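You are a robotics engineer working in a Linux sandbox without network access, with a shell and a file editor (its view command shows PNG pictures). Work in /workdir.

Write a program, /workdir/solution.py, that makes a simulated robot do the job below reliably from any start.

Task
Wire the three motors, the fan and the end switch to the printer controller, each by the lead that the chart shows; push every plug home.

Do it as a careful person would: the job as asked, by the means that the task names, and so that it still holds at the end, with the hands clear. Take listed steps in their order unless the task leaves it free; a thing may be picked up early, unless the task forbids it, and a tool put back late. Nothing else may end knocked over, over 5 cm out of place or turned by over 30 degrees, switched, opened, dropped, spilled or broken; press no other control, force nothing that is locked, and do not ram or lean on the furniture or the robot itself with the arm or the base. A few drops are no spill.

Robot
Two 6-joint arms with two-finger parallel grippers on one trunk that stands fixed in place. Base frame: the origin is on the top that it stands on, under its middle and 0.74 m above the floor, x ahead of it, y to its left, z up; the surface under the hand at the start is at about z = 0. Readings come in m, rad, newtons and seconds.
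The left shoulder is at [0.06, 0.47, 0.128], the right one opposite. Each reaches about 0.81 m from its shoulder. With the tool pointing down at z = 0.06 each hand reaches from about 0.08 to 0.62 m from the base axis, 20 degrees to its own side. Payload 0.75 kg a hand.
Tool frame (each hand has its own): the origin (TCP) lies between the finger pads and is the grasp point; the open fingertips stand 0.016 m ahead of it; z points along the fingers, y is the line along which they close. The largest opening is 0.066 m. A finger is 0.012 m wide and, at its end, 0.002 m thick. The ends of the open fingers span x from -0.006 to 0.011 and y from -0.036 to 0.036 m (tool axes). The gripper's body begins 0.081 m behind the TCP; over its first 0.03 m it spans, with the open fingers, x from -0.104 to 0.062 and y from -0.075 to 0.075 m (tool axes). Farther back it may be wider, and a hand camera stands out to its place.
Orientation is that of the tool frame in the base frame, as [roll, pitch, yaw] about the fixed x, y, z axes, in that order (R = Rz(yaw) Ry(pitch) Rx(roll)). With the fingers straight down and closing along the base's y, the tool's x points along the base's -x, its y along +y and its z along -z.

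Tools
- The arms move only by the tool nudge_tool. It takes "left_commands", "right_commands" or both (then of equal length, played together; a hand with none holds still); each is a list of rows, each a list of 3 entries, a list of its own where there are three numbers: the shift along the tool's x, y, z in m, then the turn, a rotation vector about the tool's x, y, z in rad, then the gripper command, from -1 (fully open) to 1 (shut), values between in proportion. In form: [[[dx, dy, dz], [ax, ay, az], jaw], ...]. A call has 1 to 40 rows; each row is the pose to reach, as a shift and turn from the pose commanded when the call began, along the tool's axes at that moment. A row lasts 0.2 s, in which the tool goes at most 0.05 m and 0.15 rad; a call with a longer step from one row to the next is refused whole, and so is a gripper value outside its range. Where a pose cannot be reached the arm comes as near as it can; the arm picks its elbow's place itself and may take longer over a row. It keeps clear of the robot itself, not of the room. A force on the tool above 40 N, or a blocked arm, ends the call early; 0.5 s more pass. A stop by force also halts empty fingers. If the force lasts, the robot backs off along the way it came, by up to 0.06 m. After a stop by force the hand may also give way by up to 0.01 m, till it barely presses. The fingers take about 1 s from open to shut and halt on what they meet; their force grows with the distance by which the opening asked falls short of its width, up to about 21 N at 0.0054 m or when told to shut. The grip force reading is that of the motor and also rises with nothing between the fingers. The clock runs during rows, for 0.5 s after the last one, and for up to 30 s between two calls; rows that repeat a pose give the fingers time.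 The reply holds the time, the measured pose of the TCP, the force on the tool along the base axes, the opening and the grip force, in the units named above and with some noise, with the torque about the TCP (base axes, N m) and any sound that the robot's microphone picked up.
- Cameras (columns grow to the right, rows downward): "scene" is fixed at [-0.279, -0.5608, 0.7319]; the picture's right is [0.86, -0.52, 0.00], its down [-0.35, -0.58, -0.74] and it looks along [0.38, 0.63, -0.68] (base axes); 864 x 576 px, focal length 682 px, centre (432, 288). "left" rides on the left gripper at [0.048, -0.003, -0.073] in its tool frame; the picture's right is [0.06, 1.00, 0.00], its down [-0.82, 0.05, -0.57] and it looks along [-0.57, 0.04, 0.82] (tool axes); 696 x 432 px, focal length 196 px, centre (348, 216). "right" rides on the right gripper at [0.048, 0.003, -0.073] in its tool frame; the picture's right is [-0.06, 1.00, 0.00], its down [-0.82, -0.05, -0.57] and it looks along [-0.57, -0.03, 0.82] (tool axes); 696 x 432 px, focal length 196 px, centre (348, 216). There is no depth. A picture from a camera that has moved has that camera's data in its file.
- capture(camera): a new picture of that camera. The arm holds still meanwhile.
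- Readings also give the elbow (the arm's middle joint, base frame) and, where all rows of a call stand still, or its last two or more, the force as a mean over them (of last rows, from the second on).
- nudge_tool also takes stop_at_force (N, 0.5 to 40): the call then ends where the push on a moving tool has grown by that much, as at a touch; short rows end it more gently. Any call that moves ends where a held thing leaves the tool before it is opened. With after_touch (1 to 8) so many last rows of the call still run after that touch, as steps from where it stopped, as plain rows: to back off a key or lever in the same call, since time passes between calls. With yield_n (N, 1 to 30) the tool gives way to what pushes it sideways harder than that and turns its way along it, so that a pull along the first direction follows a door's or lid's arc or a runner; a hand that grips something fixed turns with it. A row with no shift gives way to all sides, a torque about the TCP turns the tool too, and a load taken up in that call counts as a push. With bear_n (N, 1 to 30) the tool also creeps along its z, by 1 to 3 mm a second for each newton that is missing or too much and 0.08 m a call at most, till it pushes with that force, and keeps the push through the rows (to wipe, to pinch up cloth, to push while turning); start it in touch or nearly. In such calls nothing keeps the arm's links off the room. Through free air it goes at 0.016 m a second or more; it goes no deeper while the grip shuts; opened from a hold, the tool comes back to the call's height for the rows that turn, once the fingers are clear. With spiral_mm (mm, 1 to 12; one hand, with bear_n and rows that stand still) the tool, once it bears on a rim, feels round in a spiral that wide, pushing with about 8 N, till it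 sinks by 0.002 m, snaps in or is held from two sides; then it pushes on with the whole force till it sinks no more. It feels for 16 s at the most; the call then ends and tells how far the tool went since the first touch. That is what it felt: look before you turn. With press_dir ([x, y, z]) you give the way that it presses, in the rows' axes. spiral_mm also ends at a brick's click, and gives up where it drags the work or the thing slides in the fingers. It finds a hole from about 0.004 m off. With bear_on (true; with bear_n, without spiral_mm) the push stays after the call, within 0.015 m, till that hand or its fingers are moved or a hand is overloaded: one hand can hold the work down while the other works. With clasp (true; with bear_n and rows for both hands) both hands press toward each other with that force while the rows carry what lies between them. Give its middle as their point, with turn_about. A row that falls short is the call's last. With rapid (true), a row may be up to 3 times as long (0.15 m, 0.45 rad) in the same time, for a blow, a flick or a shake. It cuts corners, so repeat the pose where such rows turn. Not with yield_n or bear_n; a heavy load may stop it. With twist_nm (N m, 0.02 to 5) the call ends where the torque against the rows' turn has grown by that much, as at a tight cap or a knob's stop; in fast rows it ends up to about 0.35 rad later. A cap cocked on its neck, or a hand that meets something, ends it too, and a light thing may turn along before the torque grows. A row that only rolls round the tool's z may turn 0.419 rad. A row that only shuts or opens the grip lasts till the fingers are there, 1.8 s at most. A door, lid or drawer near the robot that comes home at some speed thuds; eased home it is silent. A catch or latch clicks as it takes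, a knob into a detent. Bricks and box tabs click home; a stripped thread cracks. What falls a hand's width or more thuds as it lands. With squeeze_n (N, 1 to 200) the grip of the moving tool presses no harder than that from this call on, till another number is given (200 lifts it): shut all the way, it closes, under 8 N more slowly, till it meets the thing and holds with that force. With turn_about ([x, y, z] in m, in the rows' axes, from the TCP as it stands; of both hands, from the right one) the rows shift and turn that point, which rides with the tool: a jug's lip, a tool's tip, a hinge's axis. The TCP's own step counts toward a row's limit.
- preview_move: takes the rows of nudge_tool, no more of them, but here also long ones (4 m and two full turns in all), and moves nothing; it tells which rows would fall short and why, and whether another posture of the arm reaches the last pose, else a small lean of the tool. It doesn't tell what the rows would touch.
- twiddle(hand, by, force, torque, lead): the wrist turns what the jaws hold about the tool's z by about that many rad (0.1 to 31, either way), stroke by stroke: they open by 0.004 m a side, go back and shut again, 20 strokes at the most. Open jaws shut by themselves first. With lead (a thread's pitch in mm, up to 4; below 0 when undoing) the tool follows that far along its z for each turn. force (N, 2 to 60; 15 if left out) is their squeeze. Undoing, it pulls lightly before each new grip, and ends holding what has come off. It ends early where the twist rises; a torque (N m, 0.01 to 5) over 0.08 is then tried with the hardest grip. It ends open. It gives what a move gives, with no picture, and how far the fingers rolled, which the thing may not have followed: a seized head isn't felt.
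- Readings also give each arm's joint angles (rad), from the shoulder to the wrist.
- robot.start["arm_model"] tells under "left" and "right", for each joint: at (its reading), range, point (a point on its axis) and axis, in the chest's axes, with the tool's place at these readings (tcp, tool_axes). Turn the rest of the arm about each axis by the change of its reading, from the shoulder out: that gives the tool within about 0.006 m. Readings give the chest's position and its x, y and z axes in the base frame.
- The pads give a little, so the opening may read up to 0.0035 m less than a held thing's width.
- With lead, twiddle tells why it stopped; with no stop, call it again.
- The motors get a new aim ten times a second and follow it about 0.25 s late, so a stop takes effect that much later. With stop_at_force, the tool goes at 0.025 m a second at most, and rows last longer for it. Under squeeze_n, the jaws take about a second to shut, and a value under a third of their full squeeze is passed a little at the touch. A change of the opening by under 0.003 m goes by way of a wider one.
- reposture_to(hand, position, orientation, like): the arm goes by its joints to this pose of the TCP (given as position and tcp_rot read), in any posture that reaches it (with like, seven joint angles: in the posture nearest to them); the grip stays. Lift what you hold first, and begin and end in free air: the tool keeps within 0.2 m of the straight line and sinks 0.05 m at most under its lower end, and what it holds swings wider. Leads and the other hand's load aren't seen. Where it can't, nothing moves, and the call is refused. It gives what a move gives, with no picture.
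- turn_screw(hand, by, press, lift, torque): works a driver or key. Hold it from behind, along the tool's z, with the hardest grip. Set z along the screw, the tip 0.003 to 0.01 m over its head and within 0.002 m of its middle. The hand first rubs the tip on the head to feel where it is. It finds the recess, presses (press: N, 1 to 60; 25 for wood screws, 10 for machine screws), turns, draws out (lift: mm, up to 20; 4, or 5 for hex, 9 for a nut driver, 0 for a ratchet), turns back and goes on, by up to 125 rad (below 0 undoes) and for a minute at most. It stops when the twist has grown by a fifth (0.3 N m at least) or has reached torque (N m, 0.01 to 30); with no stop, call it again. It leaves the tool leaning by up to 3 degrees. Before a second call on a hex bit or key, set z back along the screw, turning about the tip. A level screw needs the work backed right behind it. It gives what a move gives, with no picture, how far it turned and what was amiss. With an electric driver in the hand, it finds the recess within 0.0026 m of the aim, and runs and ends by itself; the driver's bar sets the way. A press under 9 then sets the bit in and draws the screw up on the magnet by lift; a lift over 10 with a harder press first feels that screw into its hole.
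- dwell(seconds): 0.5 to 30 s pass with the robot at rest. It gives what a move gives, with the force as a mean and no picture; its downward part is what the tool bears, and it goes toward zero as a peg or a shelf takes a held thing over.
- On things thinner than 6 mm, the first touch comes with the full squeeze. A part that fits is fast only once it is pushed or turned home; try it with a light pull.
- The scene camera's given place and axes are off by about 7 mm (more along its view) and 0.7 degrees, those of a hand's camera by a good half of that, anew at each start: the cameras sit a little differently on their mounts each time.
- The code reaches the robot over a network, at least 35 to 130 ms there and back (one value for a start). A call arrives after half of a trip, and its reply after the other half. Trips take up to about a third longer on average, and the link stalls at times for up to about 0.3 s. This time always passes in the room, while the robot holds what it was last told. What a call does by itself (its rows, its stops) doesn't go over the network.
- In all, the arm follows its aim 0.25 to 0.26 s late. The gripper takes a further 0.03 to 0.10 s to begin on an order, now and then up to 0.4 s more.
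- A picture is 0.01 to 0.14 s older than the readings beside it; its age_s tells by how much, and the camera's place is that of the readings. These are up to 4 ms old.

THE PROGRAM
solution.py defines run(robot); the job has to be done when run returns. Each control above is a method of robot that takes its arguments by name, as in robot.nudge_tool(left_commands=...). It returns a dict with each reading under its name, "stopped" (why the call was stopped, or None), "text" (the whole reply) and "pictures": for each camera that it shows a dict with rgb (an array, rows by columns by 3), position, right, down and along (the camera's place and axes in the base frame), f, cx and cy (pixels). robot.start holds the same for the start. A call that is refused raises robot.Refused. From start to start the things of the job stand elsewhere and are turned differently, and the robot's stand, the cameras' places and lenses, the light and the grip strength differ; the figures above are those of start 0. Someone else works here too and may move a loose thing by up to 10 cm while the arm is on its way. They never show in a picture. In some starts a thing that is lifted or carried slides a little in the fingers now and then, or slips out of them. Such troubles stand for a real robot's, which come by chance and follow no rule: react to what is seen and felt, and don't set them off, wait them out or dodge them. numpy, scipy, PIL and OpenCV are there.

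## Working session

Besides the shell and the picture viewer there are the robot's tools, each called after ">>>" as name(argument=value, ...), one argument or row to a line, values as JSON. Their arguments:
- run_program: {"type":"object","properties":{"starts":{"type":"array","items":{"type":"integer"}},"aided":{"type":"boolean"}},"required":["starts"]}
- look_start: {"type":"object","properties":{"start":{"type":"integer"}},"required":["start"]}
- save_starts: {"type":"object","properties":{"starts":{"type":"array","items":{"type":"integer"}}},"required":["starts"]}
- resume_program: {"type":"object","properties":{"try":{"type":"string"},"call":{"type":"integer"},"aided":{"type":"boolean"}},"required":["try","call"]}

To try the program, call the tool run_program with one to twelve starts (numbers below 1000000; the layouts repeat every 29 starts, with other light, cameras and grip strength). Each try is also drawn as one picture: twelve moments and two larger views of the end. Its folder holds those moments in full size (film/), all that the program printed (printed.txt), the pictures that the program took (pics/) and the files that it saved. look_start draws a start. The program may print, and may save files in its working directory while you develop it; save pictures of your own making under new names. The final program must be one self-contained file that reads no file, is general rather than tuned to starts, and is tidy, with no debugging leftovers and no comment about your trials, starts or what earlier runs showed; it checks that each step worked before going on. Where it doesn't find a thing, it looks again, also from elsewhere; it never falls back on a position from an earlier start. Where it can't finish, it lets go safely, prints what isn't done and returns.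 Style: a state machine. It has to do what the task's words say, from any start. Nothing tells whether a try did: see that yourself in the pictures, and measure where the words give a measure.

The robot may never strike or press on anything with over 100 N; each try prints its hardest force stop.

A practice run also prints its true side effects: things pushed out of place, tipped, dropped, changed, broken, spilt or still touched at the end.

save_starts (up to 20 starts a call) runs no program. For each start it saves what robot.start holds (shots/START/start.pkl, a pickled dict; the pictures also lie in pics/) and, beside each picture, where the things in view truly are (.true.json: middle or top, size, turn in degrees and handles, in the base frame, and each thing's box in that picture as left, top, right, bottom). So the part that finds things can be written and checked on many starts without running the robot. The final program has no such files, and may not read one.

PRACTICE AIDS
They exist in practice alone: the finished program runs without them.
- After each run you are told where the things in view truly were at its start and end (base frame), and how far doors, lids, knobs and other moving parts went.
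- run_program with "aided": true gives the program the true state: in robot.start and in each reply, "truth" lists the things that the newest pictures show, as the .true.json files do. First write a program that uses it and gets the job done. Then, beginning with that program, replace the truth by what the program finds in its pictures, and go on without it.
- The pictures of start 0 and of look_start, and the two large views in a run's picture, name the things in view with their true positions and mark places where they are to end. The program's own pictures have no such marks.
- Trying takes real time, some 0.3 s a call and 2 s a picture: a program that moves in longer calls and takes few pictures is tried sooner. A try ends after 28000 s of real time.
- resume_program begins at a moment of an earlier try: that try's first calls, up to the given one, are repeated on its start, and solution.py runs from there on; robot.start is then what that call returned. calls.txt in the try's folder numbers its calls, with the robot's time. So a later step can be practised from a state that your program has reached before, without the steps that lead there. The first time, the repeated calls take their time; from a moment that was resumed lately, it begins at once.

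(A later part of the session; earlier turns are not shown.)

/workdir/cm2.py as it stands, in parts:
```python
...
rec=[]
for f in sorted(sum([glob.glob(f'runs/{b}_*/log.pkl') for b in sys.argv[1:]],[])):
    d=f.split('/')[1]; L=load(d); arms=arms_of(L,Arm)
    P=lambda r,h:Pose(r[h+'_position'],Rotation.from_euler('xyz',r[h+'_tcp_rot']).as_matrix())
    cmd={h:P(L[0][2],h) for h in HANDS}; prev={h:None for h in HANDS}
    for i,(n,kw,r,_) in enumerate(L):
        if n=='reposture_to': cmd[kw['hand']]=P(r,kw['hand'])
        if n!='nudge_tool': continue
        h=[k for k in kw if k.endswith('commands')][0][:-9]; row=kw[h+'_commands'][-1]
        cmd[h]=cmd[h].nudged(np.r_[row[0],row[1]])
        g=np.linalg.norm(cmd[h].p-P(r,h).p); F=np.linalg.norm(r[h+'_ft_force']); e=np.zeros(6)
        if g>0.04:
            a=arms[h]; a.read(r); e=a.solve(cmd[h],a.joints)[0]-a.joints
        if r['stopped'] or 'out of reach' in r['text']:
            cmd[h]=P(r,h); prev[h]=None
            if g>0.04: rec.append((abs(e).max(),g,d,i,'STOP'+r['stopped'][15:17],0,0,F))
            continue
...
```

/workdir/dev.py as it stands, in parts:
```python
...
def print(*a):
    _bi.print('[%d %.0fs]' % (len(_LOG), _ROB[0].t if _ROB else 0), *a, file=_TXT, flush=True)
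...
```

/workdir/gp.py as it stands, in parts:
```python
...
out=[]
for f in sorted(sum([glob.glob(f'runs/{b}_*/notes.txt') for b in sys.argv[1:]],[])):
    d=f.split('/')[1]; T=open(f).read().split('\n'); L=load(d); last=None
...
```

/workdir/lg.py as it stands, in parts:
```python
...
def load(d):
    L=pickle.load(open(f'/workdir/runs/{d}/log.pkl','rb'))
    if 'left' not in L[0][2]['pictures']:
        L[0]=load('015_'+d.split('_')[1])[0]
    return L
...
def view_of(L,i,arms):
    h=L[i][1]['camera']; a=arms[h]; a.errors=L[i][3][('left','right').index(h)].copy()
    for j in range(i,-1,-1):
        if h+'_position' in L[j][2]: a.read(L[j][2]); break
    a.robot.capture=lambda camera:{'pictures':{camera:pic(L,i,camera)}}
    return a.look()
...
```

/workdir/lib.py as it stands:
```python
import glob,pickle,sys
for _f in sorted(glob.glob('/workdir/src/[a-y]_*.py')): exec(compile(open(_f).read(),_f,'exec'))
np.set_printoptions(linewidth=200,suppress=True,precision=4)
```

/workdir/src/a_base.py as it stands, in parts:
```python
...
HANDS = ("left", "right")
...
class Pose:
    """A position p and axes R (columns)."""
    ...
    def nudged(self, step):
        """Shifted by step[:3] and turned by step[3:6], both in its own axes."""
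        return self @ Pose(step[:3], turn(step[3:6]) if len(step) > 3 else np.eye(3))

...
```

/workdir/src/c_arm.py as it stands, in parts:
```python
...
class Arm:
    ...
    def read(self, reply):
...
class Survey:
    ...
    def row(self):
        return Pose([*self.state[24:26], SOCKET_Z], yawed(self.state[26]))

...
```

```bash
cd /workdir && sed -i "s/r\['stopped'\]\[15:17\]/str(r['stopped'])[15:17]/" cm2.py; OMP_NUM_THREADS=1 python cm2.py 019 021 022 024 | cut -c1-100 | paste - - 
```

```text
0.4130 0.0546 022_start29 609 STOP10 dt0.0 n0 F9	0.2830 0.0494 024_start68 562 STOP dt0.0 n0 F5
0.1679 0.0904 019_start17 825 STOP4  dt0.0 n0 F5	0.1676 0.0877 019_start17 809 STOP4  dt0.0 n0 F6
0.1568 0.0805 021_start47 591 STOP4  dt0.0 n0 F4	0.1558 0.0787 021_start47 554 STOP1  dt0.0 n0 F3
0.1552 0.0802 021_start47 571 STOP4  dt0.0 n0 F2	0.1537 0.0912 024_start70 626 STOP5  dt0.0 n0 F10
0.1508 0.0909 024_start68 2811 STOP5  dt0.0 n0 F2	0.1504 0.0766 019_start16 802 STOP4  dt0.0 n0 F2
0.1495 0.0803 019_start17 808 STOP1  dt0.0 n0 F5	0.1470 0.0849 024_start62 550 STOP5  dt0.0 n0 F5
0.1468 0.0795 019_start17 824 STOP5  dt0.0 n0 F3	0.1440 0.0810 024_start76 559 STOP5  dt0.0 n0 F1
0.1425 0.0790 024_start63 890 STOP5  dt0.0 n0 F3	0.1405 0.0719 019_start16 801 STOP5  dt0.0 n0 F2
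0.1391 0.0713 021_start47 590 STOP5  dt0.0 n0 F2	0.1388 0.0807 024_start70 644 STOP5  dt0.0 n0 F2
0.1376 0.0709 021_start47 570 STOP5  dt0.0 n0 F4	0.1374 0.0719 022_start33 201 STOP5  dt0.0 n0 F0
0.1370 0.0822 024_start64 344 STOP5  dt0.0 n0 F5	0.1355 0.0804 019_start14 249 STOP5  dt0.0 n0 F6
0.1348 0.0701 024_start72 551 STOP5  dt0.0 n0 F4	0.1344 0.0786 024_start71 606 STOP5  dt0.0 n0 F5
0.1342 0.0798 022_start46 329 STOP5  dt0.0 n0 F7	0.1341 0.0803 022_start37 321 ok dt1.2 n3 F25
0.1340 0.0705 022_start29 866 STOP5  dt0.0 n0 F4	0.1329 0.0782 024_start60 317 STOP5  dt0.0 n0 F1
0.1313 0.0787 024_start71 282 STOP5  dt0.0 n0 F5	0.1310 0.0672 024_start58 900 ok dt1.2 n3 F20
0.1308 0.0775 022_start41 293 STOP5  dt0.0 n0 F5	0.1306 0.0774 022_start45 231 STOP5  dt0.0 n0 F4
0.1303 0.0793 022_start35 314 ok dt1.2 n3 F25	0.1293 0.0760 024_start58 566 ok dt1.2 n3 F18
0.1282 0.0760 022_start32 240 ok dt1.2 n3 F18	0.1265 0.0753 019_start17 1288 ok dt1.6 n5 F16
0.1264 0.0703 024_start68 965 ok dt1.2 n3 F23	0.1255 0.0674 024_start60 533 RESET dt1.7 n3 F21
0.1252 0.0688 019_start2 539 ok dt1.2 n3 F20	0.1251 0.0762 024_start69 332 ok dt1.2 n3 F18
0.1250 0.0749 022_start48 341 ok dt1.6 n5 F15	0.1240 0.0684 022_start36 429 ok dt1.2 n3 F23
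0.1239 0.0701 022_start46 620 ok dt1.1 n3 F22	0.1238 0.0683 024_start72 414 ok dt1.1 n3 F25
0.1234 0.0686 021_start47 850 ok dt1.2 n3 F22	0.1230 0.0690 022_start32 477 ok dt1.2 n3 F18
0.1224 0.0669 019_start15 493 ok dt1.3 n3 F19	0.1221 0.0694 022_start41 432 ok dt1.2 n3 F25
0.1221 0.0699 019_start14 639 ok dt1.2 n3 F21	0.1221 0.0736 022_start32 239 ok dt1.6 n5 F18
0.1220 0.0675 019_start16 657 ok dt1.2 n3 F22	0.1218 0.0687 019_start17 617 ok dt1.3 n3 F22
0.1217 0.0677 024_start58 788 ok dt1.1 n3 F18	0.1216 0.0681 024_start73 504 ok dt1.2 n3 F22
0.1214 0.0696 024_start60 424 ok dt1.3 n3 F17	0.1214 0.0660 022_start33 322 ok dt1.2 n3 F22
0.1213 0.0702 022_start48 460 ok dt1.2 n3 F17	0.1213 0.0688 024_start70 507 ok dt1.2 n3 F22
0.1211 0.0677 024_start64 453 ok dt1.3 n3 F23	0.1209 0.0686 024_start68 1771 ok dt1.2 n3 F21
```

```bash
cd /workdir && cat > cm3.py <<'EOF'
import glob,re,sys,os
from lib import *
from lg import *
rec=[]
for f in sorted(sum([glob.glob(f'runs/{b}_*/log.pkl') for b in sys.argv[1:]],[])):
    d=f.split('/')[1]; L=load(d)
    T=open(f.replace('log.pkl','notes.txt')).read()
    push={int(x)-1 for x in re.findall(r'^\[(\d+) \d+s\]  push',T,re.M)}
    P=lambda r,h:Pose(r[h+'_position'],Rotation.from_euler('xyz',r[h+'_tcp_rot']).as_matrix())
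    cmd={h:P(L[0][2],h) for h in HANDS}
    for i,(n,kw,r,_) in enumerate(L):
        if n=='reposture_to': cmd[kw['hand']]=P(r,kw['hand'])
        if n!='nudge_tool': continue
        h=[k for k in kw if k.endswith('commands')][0][:-9]; row=kw[h+'_commands'][-1]
        cmd[h]=cmd[h].nudged(np.r_[row[0],row[1]])
        g=np.linalg.norm(cmd[h].p-P(r,h).p); F=np.linalg.norm(r[h+'_ft_force'])
        if r['stopped'] or 'out of reach' in r['text'] or (d,i)==('024_start60',533): cmd[h]=P(r,h); continue
        if i not in push: rec.append((g,F,d,i))
rec.sort(reverse=True)
print(len(rec),np.percentile([r[0] for r in rec],[50,90,99,99.9]))
for r in rec[:20]: print('%.4f F%.0f %s %d'%r)
EOF
OMP_NUM_THREADS=1 python cm3.py 019 021 022 024 | paste - - -
```

```text
12853 [0.0041 0.0083 0.0155 0.0199]	0.0290 F6 024_start68 1381	0.0275 F33 024_start68 1660
0.0232 F5 024_start68 1390	0.0220 F5 024_start60 844	0.0218 F5 022_start45 132
0.0216 F4 024_start68 2210	0.0214 F5 024_start68 2233	0.0213 F6 024_start64 148
0.0208 F6 022_start45 87	0.0208 F5 022_start30 82	0.0206 F4 022_start33 90
0.0200 F5 022_start35 149	0.0199 F5 024_start72 60	0.0199 F5 019_start16 153
0.0198 F5 024_start60 97	0.0197 F5 024_start60 854	0.0194 F5 024_start60 799
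0.0193 F5 022_start45 338	0.0192 F24 024_start68 1659	0.0192 F8 022_start46 66
```

```bash
cd /workdir; ls; wc -l src/*; cat mk.sh; cat src/a_base.py
```

```text
__pycache__
an1.py
an10.py
an2.py
an3.py
an4.py
an5.py
an6.py
an7.py
an8.pkl
an8.py
an9.py
body.py
ch.py
cm.py
cm2.py
cm3.py
dbg1.py
dbg2.py
det0.py
det1.py
dev.py
exp1.py
exp2.py
exp3.py
exp4.py
exp_meet.py
exp_resume.py
exp_skew.py
fit0.py
fl.sh
fs.sh
geo.py
gp.py
ins.py
lg.py
lib.py
ln.py
meet.py
miss.py
mk.sh
mkres.py
mont.py
notes.txt
nt.sh
oe.py
oe2.py
oe_019_start17.pkl
oe_021_start47.pkl
off.py
old
pics
plan_t.py
pv.py
rc.py
runs
shots
sk.py
sm.py
solution.py
src
ss.py
st.py
start0
t1.py
tb.py
tg.py
top.py
tr.py
v
xlib.py
  122 src/a_base.py
  386 src/b_vision.py
  314 src/c_arm.py
  149 src/d_table.py
  743 src/e_task.py
 1714 total
cd /workdir && cat src/[a-e]_*.py dev.py > solution.py && python -m py_compile solution.py && wc -l solution.py
import collections
import itertools
import re

import cv2
import numpy as np
from scipy.spatial.transform import Rotation

HANDS = ("left", "right")
SIDE = {"left": 1.0, "right": -1.0}
OTHER = {"left": "right", "right": "left"}
HUES = {"red": 3.0, "yellow": 50.0, "green": 120.0, "blue": 219.0, "purple": 270.0}
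DEG = np.pi / 180
UP = np.array([0.0, 0.0, 1.0])
OPEN = 0.066
HAND_HULL = np.array([[x, y * side, z] for side in (-1, 0, 1) for x, y, z in (
    (-0.007, 0.016, 0.016), (0.007, 0.016, 0.016), (-0.02, 0.04, -0.04), (0.025, 0.04, -0.04),
    (-0.104, 0.075, -0.081), (0.062, 0.075, -0.081), (0.07, 0.025, -0.06))])

# A plug's frame lies in the middle of its coloured body: x toward the nose, z across the flat sides.
BODY = np.array([0.012, 0.008, 0.006])
FILLET = 0.0013
NOSE = 0.008
BOOT = 0.009

# A socket's frame lies in the middle of its mouth: x inward, z up.
SOCKET_Z = 0.030
COLLAR = np.array([0.0032, 0.011, 0.0079])
MOUTH_HEIGHT = 0.0061
MOUTH_WIDTH = {"X": 0.0135, "Y": 0.0135, "Z": 0.0135, "STOP": 0.011, "FAN": 0.0085}

# The row of sockets from left to right: name, the port that it belongs to, and its place along the row.
SOCKETS = [("X motor", "X", 0.27), ("Y motor", "Y", 0.175), ("X port", "X", 0.08), ("Z port", "Z", 0.04),
           ("Y port", "Y", 0.0), ("STOP port", "STOP", -0.04), ("FAN port", "FAN", -0.08),
           ("Z motor", "Z", -0.175), ("fan", "FAN", -0.265), ("end switch", "STOP", -0.35)]
ROW = np.array([place for _, _, place in SOCKETS])
CHART_ROWS = ("X", "Y", "Z", "FAN", "STOP")
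CHART_LEAN = 0.6


# ---------------------------------------------------------------- geometry

def turn(vector):
    """Rotation matrix of a rotation vector."""
    return cv2.Rodrigues(np.asarray(vector, float))[0]


def angle_of(matrix):
    """Rotation vector of a rotation matrix."""
    return Rotation.from_matrix(matrix).as_rotvec()


def yawed(angle):
    return turn([0.0, 0.0, angle])


def attitude(yaw, tilt):
    """Tool axes with the fingers pointing down, leaning forward by tilt, and facing yaw."""
    return yawed(yaw) @ turn([0.0, -tilt, 0.0]) @ np.diag([-1.0, 1.0, -1.0])


def wrap(angle):
    return (angle + np.pi) % (2 * np.pi) - np.pi


class Pose:
    """A position p and axes R (columns)."""

    def __init__(self, p, R):
        self.p, self.R = np.array(p, float), np.array(R, float)

    def __matmul__(self, other):
        return Pose(self.p + self.R @ other.p, self.R @ other.R)

    def __call__(self, points):
        return np.asarray(points) @ self.R.T + self.p

    def inverse(self):
        return Pose(-self.R.T @ self.p, self.R.T)

    def moved(self, step):
        """Shifted by step[:3] and turned by step[3:6], both in the outer axes."""
        return Pose(self.p + step[:3], turn(step[3:6]) @ self.R if len(step) > 3 else self.R)

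    def nudged(self, step):
        """Shifted by step[:3] and turned by step[3:6], both in its own axes."""
        return self @ Pose(step[:3], turn(step[3:6]) if len(step) > 3 else np.eye(3))

    def to(self, other):
        """The step in the outer axes that leads to the other pose."""
        return np.r_[other.p - self.p, angle_of(other.R @ self.R.T)]

    @property
    def yaw(self):
        return np.arctan2(self.R[1, 0], self.R[0, 0])


def jacobian(function, x, step=1e-5):
    value = function(x)
    return value, np.stack([(function(x + d) - value) / step for d in np.eye(len(x)) * step], -1)


def box_corners(half):
    return np.array(list(itertools.product((-1, 1), repeat=3))) * half


def box_outline(middle, half, eye, fillet=0.0):
    """The edges that bound a rounded box's silhouette, each as (start, end, point inside, sign)."""
    edges, half = [], half - fillet
    for k in range(3):
        i, j = (k + 1) % 3, (k + 2) % 3
        for a, b in itertools.product((-1, 1), repeat=2):
            if (a * (eye[i] - middle[i]) > half[i] + fillet) != (b * (eye[j] - middle[j]) > half[j] + fillet):
                corner, outward = np.zeros(3), np.zeros(3)
                corner[i], corner[j] = a * half[i], b * half[j]
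                sight = middle + corner - eye
                outward[i], outward[j] = sight[j], -sight[i]
                outward *= np.sign(a * outward[i] + b * outward[j]) / np.linalg.norm(outward)
                corner += middle + fillet * outward
                along = np.eye(3)[k] * half[k]
                edges.append((corner - along, corner + along, middle, 1.0))
    return edges
```

```bash
cd /workdir; cat src/c_arm.py
```

```text
# ---------------------------------------------------------------- arms

LANE = (0.19, 0.24)
FULL_SQUEEZE, LIGHT_SQUEEZE = 200, 8


class Setback(Exception):
    """A step didn't work."""


class Arm:
    """One arm, moved in true coordinates: it makes up for the joints' zero errors and friction."""

    JOINTS = [0, 1, 3, 4, 5, 6]
    STIFFNESS = np.array([62.0, 300.0, 280.0, 100.0, 250.0, 10.0])

    def __init__(self, robot, hand):
        self.robot, self.hand = robot, hand
        start, model = robot.start, robot.start["arm_model"][hand]
        chest = Pose(start["chest position"], Rotation.from_matrix(np.array(start["chest axes"]).T).as_matrix())
        self.zero = np.array(model["at"])[self.JOINTS]
        self.limits = np.array(model["range"])[self.JOINTS]
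        self.pivots = chest(np.array(model["point"])[self.JOINTS])
        axes = np.array(model["axis"])[self.JOINTS] @ chest.R.T
        self.axes = axes / np.linalg.norm(axes, axis=1, keepdims=True)
        self.tool = chest @ Pose(model["tcp"], Rotation.from_matrix(np.array(model["tool_axes"]).T).as_matrix())
        self.mount = self.tool.inverse() @ camera_pose(start["pictures"][hand])
        self.errors, self.posture = np.zeros(12), list(start[hand + "_joint angles"])
        self.opening, self.heard = OPEN, collections.Counter()
        self.read(start)
        self.aim = self.joints.copy()
        self.heading = np.zeros(6)
        # For each joint: by how much its aim is off, and by how much it trails that aim.
        self.lag = np.stack([np.zeros(6), [0.003, 0.012, 0.006, 0.003, 0.004, 0.005]], 1)
        self.lag_doubt = np.tile(np.diag([0.004, 0.003]) ** 2, (6, 1, 1))

    def read(self, reply):
        self.reply = reply
        self.heard.update(re.findall(r"\w+", " ".join(re.findall(r"heard:(.*)", reply.get("text", "")))))
        self.width = reply[self.hand + "_width"]
        self.force = np.array(reply[self.hand + "_ft_force"])
        read = Pose(reply[self.hand + "_position"],
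                    Rotation.from_euler("xyz", reply[self.hand + "_tcp_rot"]).as_matrix())
        self.joints = self.solve(read, np.array(reply[self.hand + "_joint angles"])[self.JOINTS])[0]

    def forward(self, joints):
        """The tool's pose and its Jacobian."""
        R, shift, pivots, axes = np.eye(3), np.zeros(3), [], []
        for pivot, axis, angle in zip(self.pivots, self.axes, joints - self.zero):
            pivots.append(R @ pivot + shift)
            axes.append(R @ axis)
            R = R @ turn(axis * angle)
            shift = pivots[-1] - R @ pivot
        pose = Pose(shift, R) @ self.tool
        return pose, np.vstack([np.cross(axes, pose.p - np.array(pivots)).T, np.array(axes).T])

    def solve(self, goal, joints):
        """The joint angles near these that give the pose, and whether they do."""
        for _ in range(25):
            pose, slope = self.forward(joints)
            miss = pose.to(goal)
            if np.abs(miss).max() < 2e-6:
                return joints, True
            step = np.linalg.solve(slope.T @ slope + 1e-6 * np.eye(6), slope.T @ miss)
            joints = joints + step * min(1.0, 0.35 / np.abs(step).max())
        return joints, False

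    def joints_for(self, pose, near, margin=0.02):
        """The joint readings at which the tool truly has this pose, or None."""
        joints, solved = self.solve(pose, near + self.errors[:6])
        joints = joints - self.errors[:6]
        inside = np.all((joints > self.limits[:, 0] + margin) & (joints < self.limits[:, 1] - margin))
        return joints if solved and inside else None

    @property
    def pose(self):
        return self.forward(self.joints + self.errors[:6])[0]

    def camera(self, joints, errors):
        """The camera's true pose, and how it changes with each of the errors."""
        tool, slope = self.forward(joints + errors[:6])
        camera = tool.nudged(errors[6:]) @ self.mount
        slope = np.hstack([slope, np.kron(np.eye(2), tool.R)])
        slope[:3] += np.cross(slope[3:].T, camera.p - tool.p).T
        return camera, slope

    def look(self):
        picture = self.robot.capture(camera=self.hand)["pictures"][self.hand]
        joints = self.solve(camera_pose(picture) @ self.mount.inverse(), self.joints)[0]
        view = View(picture, self.camera(joints, self.errors)[0])
        view.joints, view.tool = joints, self.forward(joints + self.errors[:6])[0]
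        return view

    def rows(self, poses):
        """The tool's rows that lead from the first of these poses through the others."""
        rows, last = [], np.zeros(3)
        for pose in poses[1:]:
            step = poses[0].inverse() @ pose
            short = angle_of(step.R)
            long = short * (1 - 2 * np.pi / max(np.linalg.norm(short), 0.1))
            last = min(short, long, key=lambda vector: np.linalg.norm(vector - last))
            rows.append([step.p.tolist(), last.tolist(), 1.0 - 2.0 * self.opening / OPEN])
        return rows

    def send(self, aims, **options):
        """Plays these joint aims, one to a row. Returns whether all were played."""
        poses = [self.forward(self.aim)[0]]
        for aim in aims:
            step = poses[-1].to(self.forward(aim)[0])
            parts = int(max(np.linalg.norm(step[:3]) / 0.048, np.linalg.norm(step[3:]) / 0.14)) + 1
            poses += [poses[-1].moved(step * (k + 1) / parts) for k in range(parts)]
        for first in range(0, len(poses) - 1, 22):
            rows = self.rows(poses[first:first + 23])
            self.read(self.robot.nudge_tool(**{self.hand + "_commands": rows}, **options))
            if self.reply["stopped"] or "out of reach" in self.reply["text"]:
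                self.aim, self.heading = self.joints.copy(), np.zeros(6)
                self.lag[:, 0], self.lag_doubt[:, 0, 0] = 0.0, 0.004 ** 2
                return False
        self.aim = aims[-1]
        return True

    def route(self, goals, pace):
        """The joint angles along straight lines through these poses, a row apart."""
        pose, path = self.pose, [self.joints]
        for goal in goals:
            step = pose.to(goal)
            parts = int(max(np.linalg.norm(step[:3]) / pace, np.linalg.norm(step[3:]) / 0.11)) + 1
            for k in range(parts):
                joints = self.joints_for(pose.moved(step * (k + 1) / parts), path[-1], 0.0)
                if joints is None or np.abs(joints - path[-1]).max() > 0.7:
                    raise Setback(f"the {self.hand} hand can't get to {np.round(goal.p, 3)}")
                path.append(joints)
            pose = goal
        return path

    def bearing(self, point):
        """The direction from the shoulder to a point."""
        return np.arctan2(*(point - self.pivots[0])[1::-1])

    def facing(self, pose):
        """The tool's yaw, counted the way that the wrist can turn."""
        bearing = self.bearing(pose.p)
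        return bearing + wrap(np.arctan2(-pose.R[0, 1], pose.R[1, 1]) - bearing)

    def reaches(self, pose, spare=0.025):
        """Whether the hand can take this pose with some room left in the joints."""
        bearing = self.bearing(pose.p)
        side = SIDE[self.hand]
        near = np.array([-side * bearing, 0.3, 1.2, 0.0, 1.6, side * (self.facing(pose) - bearing)])
        joints = self.joints_for(pose, near, 0.1)
        return joints is not None and self.joints_for(pose.moved(spare * yawed(bearing)[:, 0]), joints) is not None

    def way(self, goal, height):
        """The poses that lead to a goal at this height or above, whichever way the wrist can turn."""
        start, end = (Pose([*pose.p[:2], max(pose.p[2], height)], pose.R) for pose in (self.pose, goal))
        first, last = self.facing(start), self.facing(end)
        lean = yawed(-first) @ start.R
        change = angle_of(yawed(-last) @ end.R @ lean.T)
        length, poses = np.linalg.norm(end.p - start.p), []
        for part in np.linspace(0, 1, int(max(abs(last - first) / 0.6, length / 0.05)) + 2):
            point = start.p + part * (end.p - start.p)
            if length > 0.15:
                point[0] += (np.clip(point[0], *LANE) - point[0]) * min(1.0, min(part, 1 - part) * length / 0.08)
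            poses.append(Pose(point, yawed(first + part * (last - first)) @ turn(part * change) @ lean))
        return poses + [goal]

    def can_pass(self, *goals):
        """Whether the arm gets through these poses without meeting the robot itself."""
        try:
            path = self.route(goals, 0.04)
        except Setback:
            return False
        rows = self.rows([self.forward(joints)[0] for joints in [self.aim] + path[:0:-1][::len(path) // 30 + 1][::-1]])
        return "short" not in self.robot.preview_move(**{self.hand + "_commands": rows})["text"]

    def give(self, push, point):
        """How far the joints' aims must lead for the tool to push with this force at a point."""
        pose, slope = self.forward(self.joints + self.errors[:6])
        return slope.T @ np.r_[push, np.cross(point - pose.p, push)] / self.STIFFNESS

    def move(self, *goals, pace=0.03, opening=None, hold=1, free=True, lead=None, **options):
        """Moves through these poses, leading each joint by its friction. Returns whether it got through."""
        if opening is not None:
            self.opening = opening
        path, aims, before = self.route(goals, pace), [], self.joints
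        for last, joints in zip(path, path[1:]):
            self.heading = (self.heading + (joints - last) / 0.0008).clip(-1, 1)
            aims.append(joints + self.lag[:, 0] + self.heading * self.lag[:, 1])
        if lead is not None:
            aims += [aims[-1] + step for step in lead]
        if not self.send(aims + aims[-1:] * hold, **options):
            return False
        if free:
            self.learn_lag(np.abs(self.joints - before))
        return True

    def learn_lag(self, travel):
        for k in range(6):
            doubt = self.lag_doubt[k]
            doubt += np.diag([0.0008 + 0.006 * min(travel.max(), 0.6), 0.0003]) ** 2
            if abs(self.heading[k]) == 1:
                row = np.array([1.0, self.heading[k]])
                gain = doubt @ row / (row @ doubt @ row + 0.0013 ** 2)
                self.lag[k] += gain * np.clip(self.aim[k] - self.joints[k] - row @ self.lag[k], -0.012, 0.012)
                doubt -= np.outer(gain, row @ doubt)
        self.lag[:, 1] = self.lag[:, 1].clip(0.0005, 0.025)

    def rise(self, height):
        """Lifts the hand to this height, drawing it toward the shoulder if it must."""
        pose = self.pose
        for inward in (0.0, 0.03, 0.06):
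            goal = pose.moved(max(height - pose.p[2], 0.0) * UP - inward * yawed(self.bearing(pose.p))[:, 0])
            if self.can_pass(goal):
                return self.move(goal)
        return False

    def unwind(self, pose):
        """Goes to a pose by the joints, in the posture that the arm had at the start."""
        angles = Rotation.from_matrix(pose.R).as_euler("xyz")
        self.read(self.robot.reposture_to(hand=self.hand, position=pose.p.tolist(), orientation=angles.tolist(),
                                          like=self.posture))
        self.aim = self.joints.copy() if self.reply["stopped"] else self.solve(pose, self.joints)[0]
        self.heading[:] = 0.0

    def grip(self, opening, rows=3, squeeze=FULL_SQUEEZE):
        self.opening = opening
        return self.send([self.aim] * rows, squeeze_n=squeeze)


# ---------------------------------------------------------------- calibration

class Survey:
    """Finds the row of sockets and both arms' errors together, from all sightings of sockets."""

    ARM_SPREAD = [0.02, 0.01, 0.01, 0.045, 0.03, 0.045] + [0.006] * 3 + [0.006] * 3

    def __init__(self, arms):
        self.arms, self.sightings = arms, []
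        self.spread = np.array(self.ARM_SPREAD * 2 + [0.03, 0.2, 0.06])
        self.guess, self.state = np.zeros(27), np.zeros(27)
        self.covariance = np.diag(self.spread ** 2)

    @property
    def row(self):
        return Pose([*self.state[24:26], SOCKET_Z], yawed(self.state[26]))

    def socket(self, index):
        return self.row.nudged([0.0, ROW[index], 0.0])

    @property
    def mouths(self):
        return self.row(ROW[:, None] * [0.0, 1.0, 0.0])

    def camera(self, hand, joints):
        """The camera's pose, and how it moves against the row with each unknown."""
        first = 12 * HANDS.index(hand)
        camera, own = self.arms[hand].camera(joints, self.state[first:first + 12])
        slope = np.zeros((6, 27))
        slope[:, first:first + 12] = own
        slope[:2, 24:26] = -np.eye(2)
        slope[:, 26] = -np.r_[np.cross(UP, camera.p - self.row.p), UP]
        return camera, slope

    def doubt(self, hand, joints):
        slope = self.camera(hand, joints)[1]
        return slope @ self.covariance @ slope.T

    def sight(self, hand, view, at_least=1):
        """Takes in the empty sockets that a picture shows. Returns {socket: its width}."""
        mouths = find_mouths(view)
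        if len(mouths) < at_least:
            return {}
        if not self.sightings:
            places = view.at_height(mouths[:, :2], SOCKET_Z)
            near = np.linalg.norm(places - view.pose.p, axis=1) < 0.45
            if near.sum() < at_least:
                return {}
            self.guess[24:26] = self.state[24:26] = np.median(places[near, :2], 0)
        prior = self.doubt(hand, view.joints) + np.diag([0.0006] * 3 + [0.004] * 3) ** 2
        pairs, view.pose = match_mouths(view, mouths, self.mouths, prior)
        found = {}
        for index, mouth in pairs.items():
            start = self.socket(index)
            start.p = view.pose.p + view.rays(mouths[mouth, :2]) * view.f / view.scale(start.p)
            fit, width = max(((fit_socket(view, start, width), width) for width in set(MOUTH_WIDTH.values())),
                             key=lambda trial: trial[0].share)
            if fit.share > 0.6:
                found[index] = (view.project(fit.pose.p), width)
        if len(found) >= at_least:
            self.add(hand, view, {index: pixel for index, (pixel, _) in found.items()})
        else:
            found = {}
        view.pose = self.camera(hand, view.joints)[0]
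        return {index: width for index, (_, width) in found.items()}

    def add(self, hand, view, pixels):
        self.sightings.append((hand, view.joints, list(pixels), np.array(list(pixels.values()))))
        for tolerance in (8.0, 2.0, 0.6, 0.6) if len(self.sightings) < 14 else (0.6, 0.6):
            normal = np.diag(self.spread ** -2)
            gradient = normal @ (self.state - self.guess)
            for hand, joints, indices, seen in self.sightings:
                camera, slope = self.camera(hand, joints)
                points = self.mouths[indices]
                miss, change = jacobian(lambda x: (view.project(points, camera.moved(x)) - seen).ravel(), np.zeros(6))
                change = change @ slope
                weight = 1 / (1 + (miss / tolerance) ** 2) / 0.25 ** 2
                normal += change.T * weight @ change
                gradient += change.T * weight @ miss
            self.covariance = np.linalg.inv(normal)
            self.state -= self.covariance @ gradient
        for k, hand in enumerate(HANDS):
            self.arms[hand].errors = self.state[12 * k:12 * k + 12].copy()
```

```bash
cd /workdir; cat src/e_task.py | head -420
```

```text
# ---------------------------------------------------------------- the job

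CRUISE = 0.10
HOVER = 0.045 * UP
TETHER = 0.33
ATTEMPTS, ROUNDS, SETBACKS = 10, 4, 40

# Gaps between a plug's shoulder and its socket at which its catch may be open, and at which it sits askew.
DOUBTFUL, ASKEW = 0.0009, 0.0016

# Headings in degrees and distances from the lead's other end at which to try a plug that won't lie well.
LAYS = [(10, 0.28), (75, 0.22), (-60, 0.18), (105, 0.3), (-30, 0.14), (45, 0.17), (-85, 0.26)]

# What the opening reads with the fingers shut on something.
ON_CABLE, ON_EDGE, ON_SIDES, ON_CORNERS = (0.00025, 0.0085), (0.009, 0.013), (0.013, 0.0168), (0.0168, 0.0195)

# Hand poses as (x, y to the hand's own side, z, yaw to its own side, tilt), angles in degrees.
PARK = (0.22, 0.36, 0.2, 0, -8)
SURVEY_POSES = [(0.22, 0.13, 0.12, -12, 45), (0.25, 0.0, 0.09, 40, 45), (0.24, -0.01, 0.15, 20, 30),
                (0.16, 0.1, 0.08, -40, 0), (0.22, 0.22, 0.08, 10, 20)]
CHART_POSES = [(0.36, 0.06, 0.28, -10, 30), (0.25, 0.02, 0.2, 0, 55), (0.27, 0.12, 0.22, -10, 60),
               (0.26, -0.04, 0.24, -10, 40)]
SCAN_POSES = [(0.22, 0.15, 0.2, 0, -8), (0.24, 0.36, 0.2, 0, -8), (0.25, 0.02, 0.16, 0, -5),
              (0.44, 0.52, 0.22, 0, -12), (0.2, 0.2, 0.2, 0, -35), (0.25, 0.25, 0.12, 0, 5)]


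class Fence(collections.namedtuple("Fence", "y side")):
    """A line that a plug must be taken across before another lead's loop closes it in."""

    def is_behind(self, pose):
        return self.side * (pose.p[1] - self.y) > 0


def hand_pose(hand, x, y, z, yaw, tilt):
    return Pose([x, SIDE[hand] * y, z], attitude(SIDE[hand] * yaw * DEG, tilt * DEG))


def grasp_pose(plug, tilt=20, backward=False, shift=0.0, high=False):
    """The tool's pose for holding a plug that lies flat at this place."""
    facing = yawed(plug.yaw + backward * np.pi)
    point = np.array([*plug.p[:2], 0.0175 + 0.0025 * abs(tilt) / 20 + 0.0035 * high])
    point += facing[:, 0] * (0.002 - 0.005 * tilt / 20) + yawed(plug.yaw)[:, 0] * shift
    return Pose(point, facing @ attitude(0.0, tilt * DEG))


def grasp_in_air(plug, shift=0.0):
    """The tool's pose for holding a plug, however that is turned."""
    flat = lying(0.0, 0.0, 0.0)
    return plug @ flat.inverse() @ grasp_pose(flat, shift=shift)


def upward(pose):
    """The way up along the faces of the fingers."""
    up = UP - pose.R[2, 1] * pose.R[:, 1]
    return up / np.linalg.norm(up)


def is_near(pose, other, distance, angle):
    return np.abs(pose.to(other) / np.repeat([distance, angle], 3)).max() < 1


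class Job:
    """The state machine. Each state is a method that returns the next state."""

    def __init__(self, robot):
        self.robot = robot
        self.arms = {hand: Arm(robot, hand) for hand in HANDS}
        self.survey = Survey(self.arms)
        self.table = Table(self.survey)
        self.wiring, self.order, self.fences = {}, [], {}
        self.attempts, self.presses, self.doubts = (collections.Counter() for _ in range(3))
        self.refused, self.unsure, self.suspects = [], [], {}
        self.arm = self.arms["left"]
        self.colour = self.plug = self.target = self.held = self.place = self.failed = None
        self.tether, self.stuck, self.lays, self.pops = TETHER, 0, 0, 0
        self.swells, self.trials = dict.fromkeys(HANDS, SWELL), itertools.cycle(LAYS)
        self.awry = self.checked = False

    def run(self):
        state, setbacks = self.find_sockets, 0
        while state and setbacks < SETBACKS:
            print("==", state.__name__, [self.colour], self.target, self.arm and self.arm.hand)  # dbg
            try:
                state = state()
            except (Setback, self.robot.Refused) as setback:
                print("Setback:", setback)
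                self.failed, state, setbacks = state, self.recover, setbacks + 1
        self.finish()

    # ------------------------------------------------------------ moving

    def go(self, goal, height=CRUISE, arm=None, **options):
        """Takes a hand, the working one unless another is named, over everything to a pose."""
        arm = arm or self.arm
        way = arm.way(goal, height)
        if not arm.can_pass(*way):
            if arm is self.arm and self.held is not None:
                raise Setback(f"the {arm.hand} hand has no way to {np.round(goal.p, 3)}")
            print("unwind")  # dbg
            arm.rise(0.15)
            arm.unwind(hand_pose(arm.hand, *PARK))
            way = arm.way(goal, height)
        self.move(*way, arm=arm, **options)

    def move(self, *goals, arm=None, **options):
        arm = arm or self.arm
        if not arm.move(*goals, **options):
            raise Setback(f"the {arm.hand} hand was stopped: {arm.reply['stopped'] or 'out of reach'}")

    def park(self, arm):
        self.go(hand_pose(arm.hand, *PARK), 0.15, arm, pace=0.045)

    def use(self, hand):
        """Makes this the working hand, once the other one is out of its way."""
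        other = self.arms[OTHER[hand]]
        if not is_near(other.pose, hand_pose(other.hand, *PARK), 0.05, 0.3):
            self.park(other)
        self.arm = self.arms[hand]

    def look_from(self, hand, pose):
        """A picture from this pose of a hand, or from as far as it gets."""
        self.use(hand)
        try:
            self.go(hand_pose(hand, *pose), pace=0.045, opening=OPEN)
        except Setback as setback:
            print("Looking from short of the place:", setback)
        return self.arm.look()

    def let_go(self):
        self.arm.heading[:] = 0.0
        self.held = None
        self.table.forget()
        self.arm.move(self.arm.pose, free=False)
        self.arm.grip(0.026)

    # ------------------------------------------------------------ what is known

    def holds(self, *ways):
        return any(low < self.arm.width <= high for low, high in ways)

    def heard(self, sound):
        """How often a plug's catch has been heard to snap in, or to pop open."""
        return sum(arm.heard[sound] for arm in self.arms.values())

    def sockets(self, colour):
        return [index for index in self.wiring if self.wiring[index] == colour]

    def open_sockets(self, colour):
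        return [index for index in self.sockets(colour) if index not in self.table.seated]

    def anchors(self):
        """Where the lead in hand is plugged in already."""
        return [self.table.home(index).p for index, colour in self.table.seated.items() if colour == self.colour]

    def nose_at(self, socket, depth, y=0.0, z=0.0):
        """The tool's pose that puts the held plug's nose this deep into a socket."""
        return socket.nudged([depth - BODY[0] - NOSE, y, z]) @ self.held.inverse()

    def nose_in(self, socket):
        """Where the held plug's nose is in a socket's frame."""
        return (socket.inverse() @ self.arm.pose @ self.held)([BODY[0] + NOSE, 0.0, 0.0])

    def hands_at(self, index):
        """The hands that reach a socket, the nearer one first."""
        pose = Pose(self.survey.mouths[index] + [-0.02, 0.0, 0.03], attitude(0.0, 20 * DEG))
        hands = HANDS[::1 if pose.p[1] > 0 else -1]
        return [hand for hand in hands if hand == hands[0] or self.arms[hand].reaches(pose, 0.04)]

    def was_refused(self, point):
        return any(np.linalg.norm((point - other)[:2]) < 0.01 for other in self.refused)

    # ------------------------------------------------------------ states: getting to know the place

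    def find_sockets(self):
        seen = set()
        for hand in HANDS:
            for pose in SURVEY_POSES:
                view = self.look_from(hand, pose)
                seen |= set(self.survey.sight(hand, view, 2 if self.survey.sightings else 6))
        if len(seen) < 8:
            self.survey = self.table.survey = Survey(self.arms)
            raise Setback("the row of sockets wasn't found")
        return self.read_chart

    def read_chart(self):
        for pose, hand in itertools.product(CHART_POSES, HANDS[::-1]):
            colours = read_chart(self.look_from(hand, pose), self.survey.row.p[0] + 0.115)
            if colours:
                self.wiring = {index: colours[CHART_ROWS.index(port)] for index, (_, port, _) in enumerate(SOCKETS)}
                return self.plan
        raise Setback("the chart couldn't be read")

    def plan(self):
        """Orders the leads so that few are plugged in across one that still waits, least of all if it has far to go."""
        for hand in HANDS[::-1]:
            self.table.note(self.look_from(hand, SCAN_POSES[0]))
        lies, spans = {}, {}
        for colour in HUES:
            ys = self.table.points[self.table.cable(colour)][:, 1]
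            lies[colour] = np.median(ys) if len(ys) else 0.0
            spans[colour] = np.sort(self.survey.mouths[self.sockets(colour), 1])

        def harm(first, later):
            low, high = np.clip(spans[first] + [-0.03, 0.03] - lies[later], -0.06, 0.06)
            return (high - low) * np.abs(spans[later] - lies[later]).max() ** 2

        self.order = min(itertools.permutations(HUES),
                         key=lambda order: sum(itertools.starmap(harm, itertools.combinations(order, 2))))
        for first, later in itertools.combinations(self.order, 2):
            side = np.sign(spans[later].mean() - lies[later])
            edge, goal = np.max(side * spans[first]) + 0.04, np.max(side * spans[later])
            if harm(first, later) > 0 and side * lies[later] < -0.03 and edge < 0.03 and goal > 0.1:
                self.fences[later] = Fence(side * edge, side)
        print(self.wiring, list(self.order), lies, self.fences)  # dbg
        return self.choose

    # ------------------------------------------------------------ states: taking a plug

    def choose(self):
        """Finds the next lead's loose plugs and decides which goes where."""
        if self.heard("pop") > self.pops:
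            self.unsure, self.pops = sorted(self.table.seated), self.heard("pop")
        waiting = [colour for colour in self.order
                   if self.open_sockets(colour) and self.attempts[colour] < ATTEMPTS * ROUNDS]
        if self.unsure:
            return self.inspect
        caught = self.heard("snap") - self.pops >= len(self.table.seated)
        if self.suspects and (not caught or not waiting and max(self.suspects.values()) > ASKEW):
            return self.press
        if not waiting:
            return None if self.checked else self.check
        waiting.sort(key=lambda colour: self.attempts[colour] // ATTEMPTS)
        self.colour, self.checked = [*self.fences, *waiting][0], False
        self.attempts[self.colour] += 1
        sockets = self.open_sockets(self.colour)
        plugs = sorted(self.locate(len(sockets)), key=lambda plug: -plug.pose.p[1])
        print("plugs", self.colour, plugs, [''.join(s.part[:2] + 'X' * int(s.crowded) + '^' * int(s.high) + ' ' for s in self.table.spots(p)) for p in plugs])  # dbg
        if sum(plug.score > 0.55 for plug in plugs) < len(sockets):
            self.unsure = [index for index in sockets if self.doubts[index] > 0]
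            self.doubts.subtract(self.unsure)
            if self.unsure:
                return self.inspect
        if plugs and self.survey.mouths[sockets, 1].mean() < np.mean([plug.pose.p[1] for plug in plugs]):
            plugs, sockets = plugs[::-1], sockets[::-1]
        fence = self.fences.get(self.colour)
        if fence and (self.attempts[self.colour] > 3 or plugs and fence.is_behind(plugs[0].pose)):
            del self.fences[self.colour]
            self.stuck = self.lays = 0
            return self.choose
        pairs = list(zip(plugs, sockets))[::-1 if self.lays // 4 % 2 else 1]
        self.stuck += 1
        for self.plug, self.target in pairs if self.stuck > 2 else pairs[:1]:
            if self.grasps(self.plug):
                return self.pick
        self.plug, self.target = pairs[0] if pairs else (None, sockets[0])
        return self.tug

    def locate(self, count):
        """Looks over the table till it has a good view of so many loose plugs of the lead."""
        cable = self.table.points[self.table.cable(self.colour)]
        middle = np.median(cable, 0) if len(cable) else np.zeros(3)
        if self.place:
            middle, self.place = self.place.p, None
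        spots = list(itertools.product(HANDS, SCAN_POSES))
        while spots and sum(plug.score > 0.55 for plug in self.table.loose(self.colour)) < count:
            spot = min(spots, key=lambda spot: np.linalg.norm((hand_pose(spot[0], *spot[1]).p - middle)[:2])
                       + 0.1 * (SCAN_POSES.index(spot[1]) > 2) + 0.05 * (spot[0] != self.arm.hand))
            spots.remove(spot)
            self.table.note(self.look_from(*spot))
            if len(spots) < 8 and len(self.table.loose(self.colour)) >= count:
                break
        return self.table.loose(self.colour)[:count]

    def grasps(self, plug, hands=HANDS):
        """The ways to take a plug, as (hand, pose, spot), the best first."""
        ways, takers = [], self.hands_at(self.target)
        part, pickers = ("nose", [OTHER[hand] for hand in takers]) if plug.on_edge else ("body", takers)
        spots = [spot for spot in self.table.spots(plug)
                 if (self.stuck > 3 or not spot.crowded) and not self.was_refused(plug.pose([spot.shift, 0.0, 0.0]))]
        for spot, hand, backward, tilt in itertools.product(spots, hands, (False, True), (20, 10, 0, -15)):
            arm, pose = self.arms[hand], grasp_pose(plug.pose, tilt, backward, spot.shift, spot.high)
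            if self.table.clears(pose) and arm.reaches(pose) and arm.reaches(pose.moved(0.07 * UP), 0.01):
                direct = hand in pickers and spot.part == part and not backward
                cost = ((not direct) * (3 + 3 * list(PARTS).index(spot.part)) + 2 * backward + 20 * spot.crowded
                        + abs(tilt - (-15 if spot.part == "nose" and direct else
                                      20 if spot.part == "body" and not spot.high else 8)) / 20
                        + 3.5 * (abs(arm.facing(pose)) > 200 * DEG) - SIDE[hand] * plug.pose.p[1])
                ways.append((cost, hand, pose, spot))
        return [way[1:] for way in sorted(ways, key=lambda way: way[0])]

    def hover(self, ways):
        """Takes a hand to above the first of these grasps that it can get to. Returns that grasp's pose or None."""
        for hand, pose, *_ in itertools.islice(ways, 40):
            self.use(hand)
            above = pose.moved(HOVER)
            way = self.arm.way(above, 0.0 if is_near(self.arm.pose, above, 0.04, 0.5) else CRUISE)
            if self.arm.can_pass(*way, pose.moved(-0.004 * UP)):
                self.move(*way, pace=0.04, opening=0.025)
                return pose
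        return None

    def can_close_at(self, pose):
        return self.arm.can_pass(pose.moved(0.016 * upward(pose)), pose.moved(-0.004 * upward(pose)))

    def line_up(self):
        """Brings a hand over the chosen plug, looking at it anew from there. Returns the pose and spot or None."""
        for looks_left in (3, 2, 1, 0):
            aimed = self.hover(self.grasps(self.plug))
            if aimed is None:
                break
            self.table.plugs = [other for other in self.table.plugs if other is not self.plug]
            near = [other for other in self.table.note(self.arm.look())
                    if other.colour == self.colour and np.linalg.norm(other.pose.p - self.plug.pose.p) < 0.04]
            if not near:
                print("nothing near")  # dbg
                self.table.forget()
                break
            before, self.plug = self.plug, min(near, key=lambda other: np.linalg.norm(other.pose.p - self.plug.pose.p))
            print("near", self.plug, ''.join(s.part[:2] + 'X' * int(s.crowded) + '^' * int(s.high) + ' ' for s in self.table.spots(self.plug)))  # dbg
            if looks_left > 1 and self.plug.on_edge != before.on_edge:
                continue
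            for _, pose, spot in self.grasps(self.plug, [self.arm.hand]):
                if is_near(aimed, pose, 0.03, 0.7) and self.can_close_at(pose):
                    if not looks_left or is_near(aimed, pose, 0.012, 0.25):
                        return pose, spot
                    break
        self.refused += [self.plug.pose([spot.shift, 0.0, 0.0]) for spot in self.table.spots(self.plug)]
        return None

    def close_on(self, pose, opening, squeeze=FULL_SQUEEZE):
        for height in (0.016, 0.004, 0.0):
            self.move(pose.moved(height * upward(pose)), pace=0.015, opening=opening, free=height > 0, stop_at_force=30)
        print("at", self.arm.pose.to(pose)[:3] * 1e3, self.arm.force)  # dbg
        self.arm.grip(0.0, 2, squeeze)
        print("width", self.arm.width, self.arm.force)  # dbg

    def roll_with_plug(self, pose, spot):
        """Rolls a grasp to suit a plug that rests on a corner. Returns the grasp and the pose that the plug takes."""
        plug = self.plug
        flat, rolls = lying(*plug.pose.p[:2], plug.pose.yaw), []
        if spot.part == "body" and 13 * DEG < abs(plug.roll) < 58 * DEG:
            rolls = np.sign(plug.roll) * np.minimum(abs(plug.roll) - np.array([0, 10]) * DEG, 40 * DEG)
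        backward = pose.R[:, 0] @ flat.R[:, 0] > 0
        for roll, tilt in itertools.product(rolls, (15, 0)):
            rolled = lying(*flat.p[:2], flat.yaw, roll)
            lift = max(0.006 * abs(roll), 0.0035 * spot.high)
            grasp = rolled.nudged([0.0, 0.0, lift]) @ flat.inverse() @ grasp_pose(flat, tilt, backward, spot.shift)
            if self.table.clears(grasp) and self.can_close_at(grasp):
                print("rolled", roll / DEG, tilt)  # dbg
                return grasp, rolled
        flat.p[2] = max(flat.p[2], plug.pose.p[2])
        return pose, flat

    def pick(self):
        """Takes the chosen plug and lifts it."""
        grasp = self.line_up()
        if grasp is None:
            return self.choose
        arm, spot, takers = self.arm, grasp[1], self.hands_at(self.target)
        pose, expected = self.roll_with_plug(*grasp)
        print("spot", spot.part, "CROWDED" * int(spot.crowded), "facing %.0f" % (arm.facing(pose) / DEG), arm.hand)  # dbg
        self.refused.append(expected([spot.shift, 0.0, 0.0]))
        self.close_on(pose, spot.opening - 0.004 * abs(pose.R[2, 1]))
        if not (self.holds(ON_EDGE, ON_SIDES) or self.holds(ON_CORNERS) and not spot.high
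                or self.holds(ON_CABLE) and spot.part != "body"):
            raise Setback("the fingers didn't close on the plug alone")
        self.refused.pop()
        self.held, self.tether = arm.pose.inverse() @ expected, TETHER
        forward, on_body = self.held.R[0, 0] < 0, spot.part == "body"
        ready = forward and on_body and self.see_taken() and (self.fits_socket() or self.take_again())
        self.awry = on_body and not (ready if forward else self.holds(ON_SIDES))
        self.draw_out({"body": 0.012, "boot": 0.035, "nose": 0.0}[spot.part], expected.yaw)
        if self.colour in self.fences:
            return self.lay
        if ready and arm.hand in takers and self.fits_socket():
            return self.carry
        if forward and spot.part == "nose" and self.plug.on_edge and OTHER[arm.hand] in takers:
            return self.hand_over
        return self.lay

    def see_held(self, spread, swell):
        """Measures how the plug lies in the fingers. Returns the picture and the fit, which is None if it isn't there."""
        view = self.arm.look()
        fit = find_held(view, self.colour, view.tool @ self.held, spread, swell)
        if fit:
            self.held = view.tool.inverse() @ fit.pose
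            print("held", self.held.p * 1e3, angle_of(fit.pose.R) / DEG, fit.share, fit.swell)  # dbg
        return view, fit

    def see_taken(self):
        """Measures a plug that still rests on the table; its known height there also gauges the camera's blur."""
        fit = self.see_held([0.003, 0.002, 0.0007, 0.02, 0.06, 0.1], SWELL)[1] if self.holds(ON_SIDES) else None
        if fit:
            self.swells[self.arm.hand] = (fit.swell, 0.03)
        return fit is not None

    def take_again(self):
        """Shifts the grasp to suit a plug that its cable holds askew. Returns whether it is held by its sides."""
        plug = self.arm.pose @ self.held
        pose = grasp_in_air(plug, -0.001)
        pose.p[2] = max(pose.p[2], 0.018)
        if self.table.clears(pose) and self.can_close_at(pose):
            print("again", self.arm.pose.to(pose) * np.repeat([1e3, 1 / DEG], 3))  # dbg
            self.arm.grip(0.023)
            self.move(pose, pace=0.005, free=False)
            self.arm.grip(0.0, 2)
            self.held = self.arm.pose.inverse() @ plug
        return self.see_taken()

    def draw_out(self, distance, yaw):
        """Lifts what is held, drawing it back first from under whatever lies on its nose."""
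        pose, back = self.arm.pose, -distance * yawed(yaw)[:, 0]
        if not (self.table.clears(pose.moved(back))
                and self.arm.can_pass(pose.moved(back + 0.004 * UP), pose.moved(back + 0.05 * UP))):
            back = np.zeros(3)
        self.move(pose.moved(0.004 * UP), pose.moved(back + 0.005 * UP), pose.moved(back + 0.05 * UP), pace=0.012)
        self.stuck = 0
```

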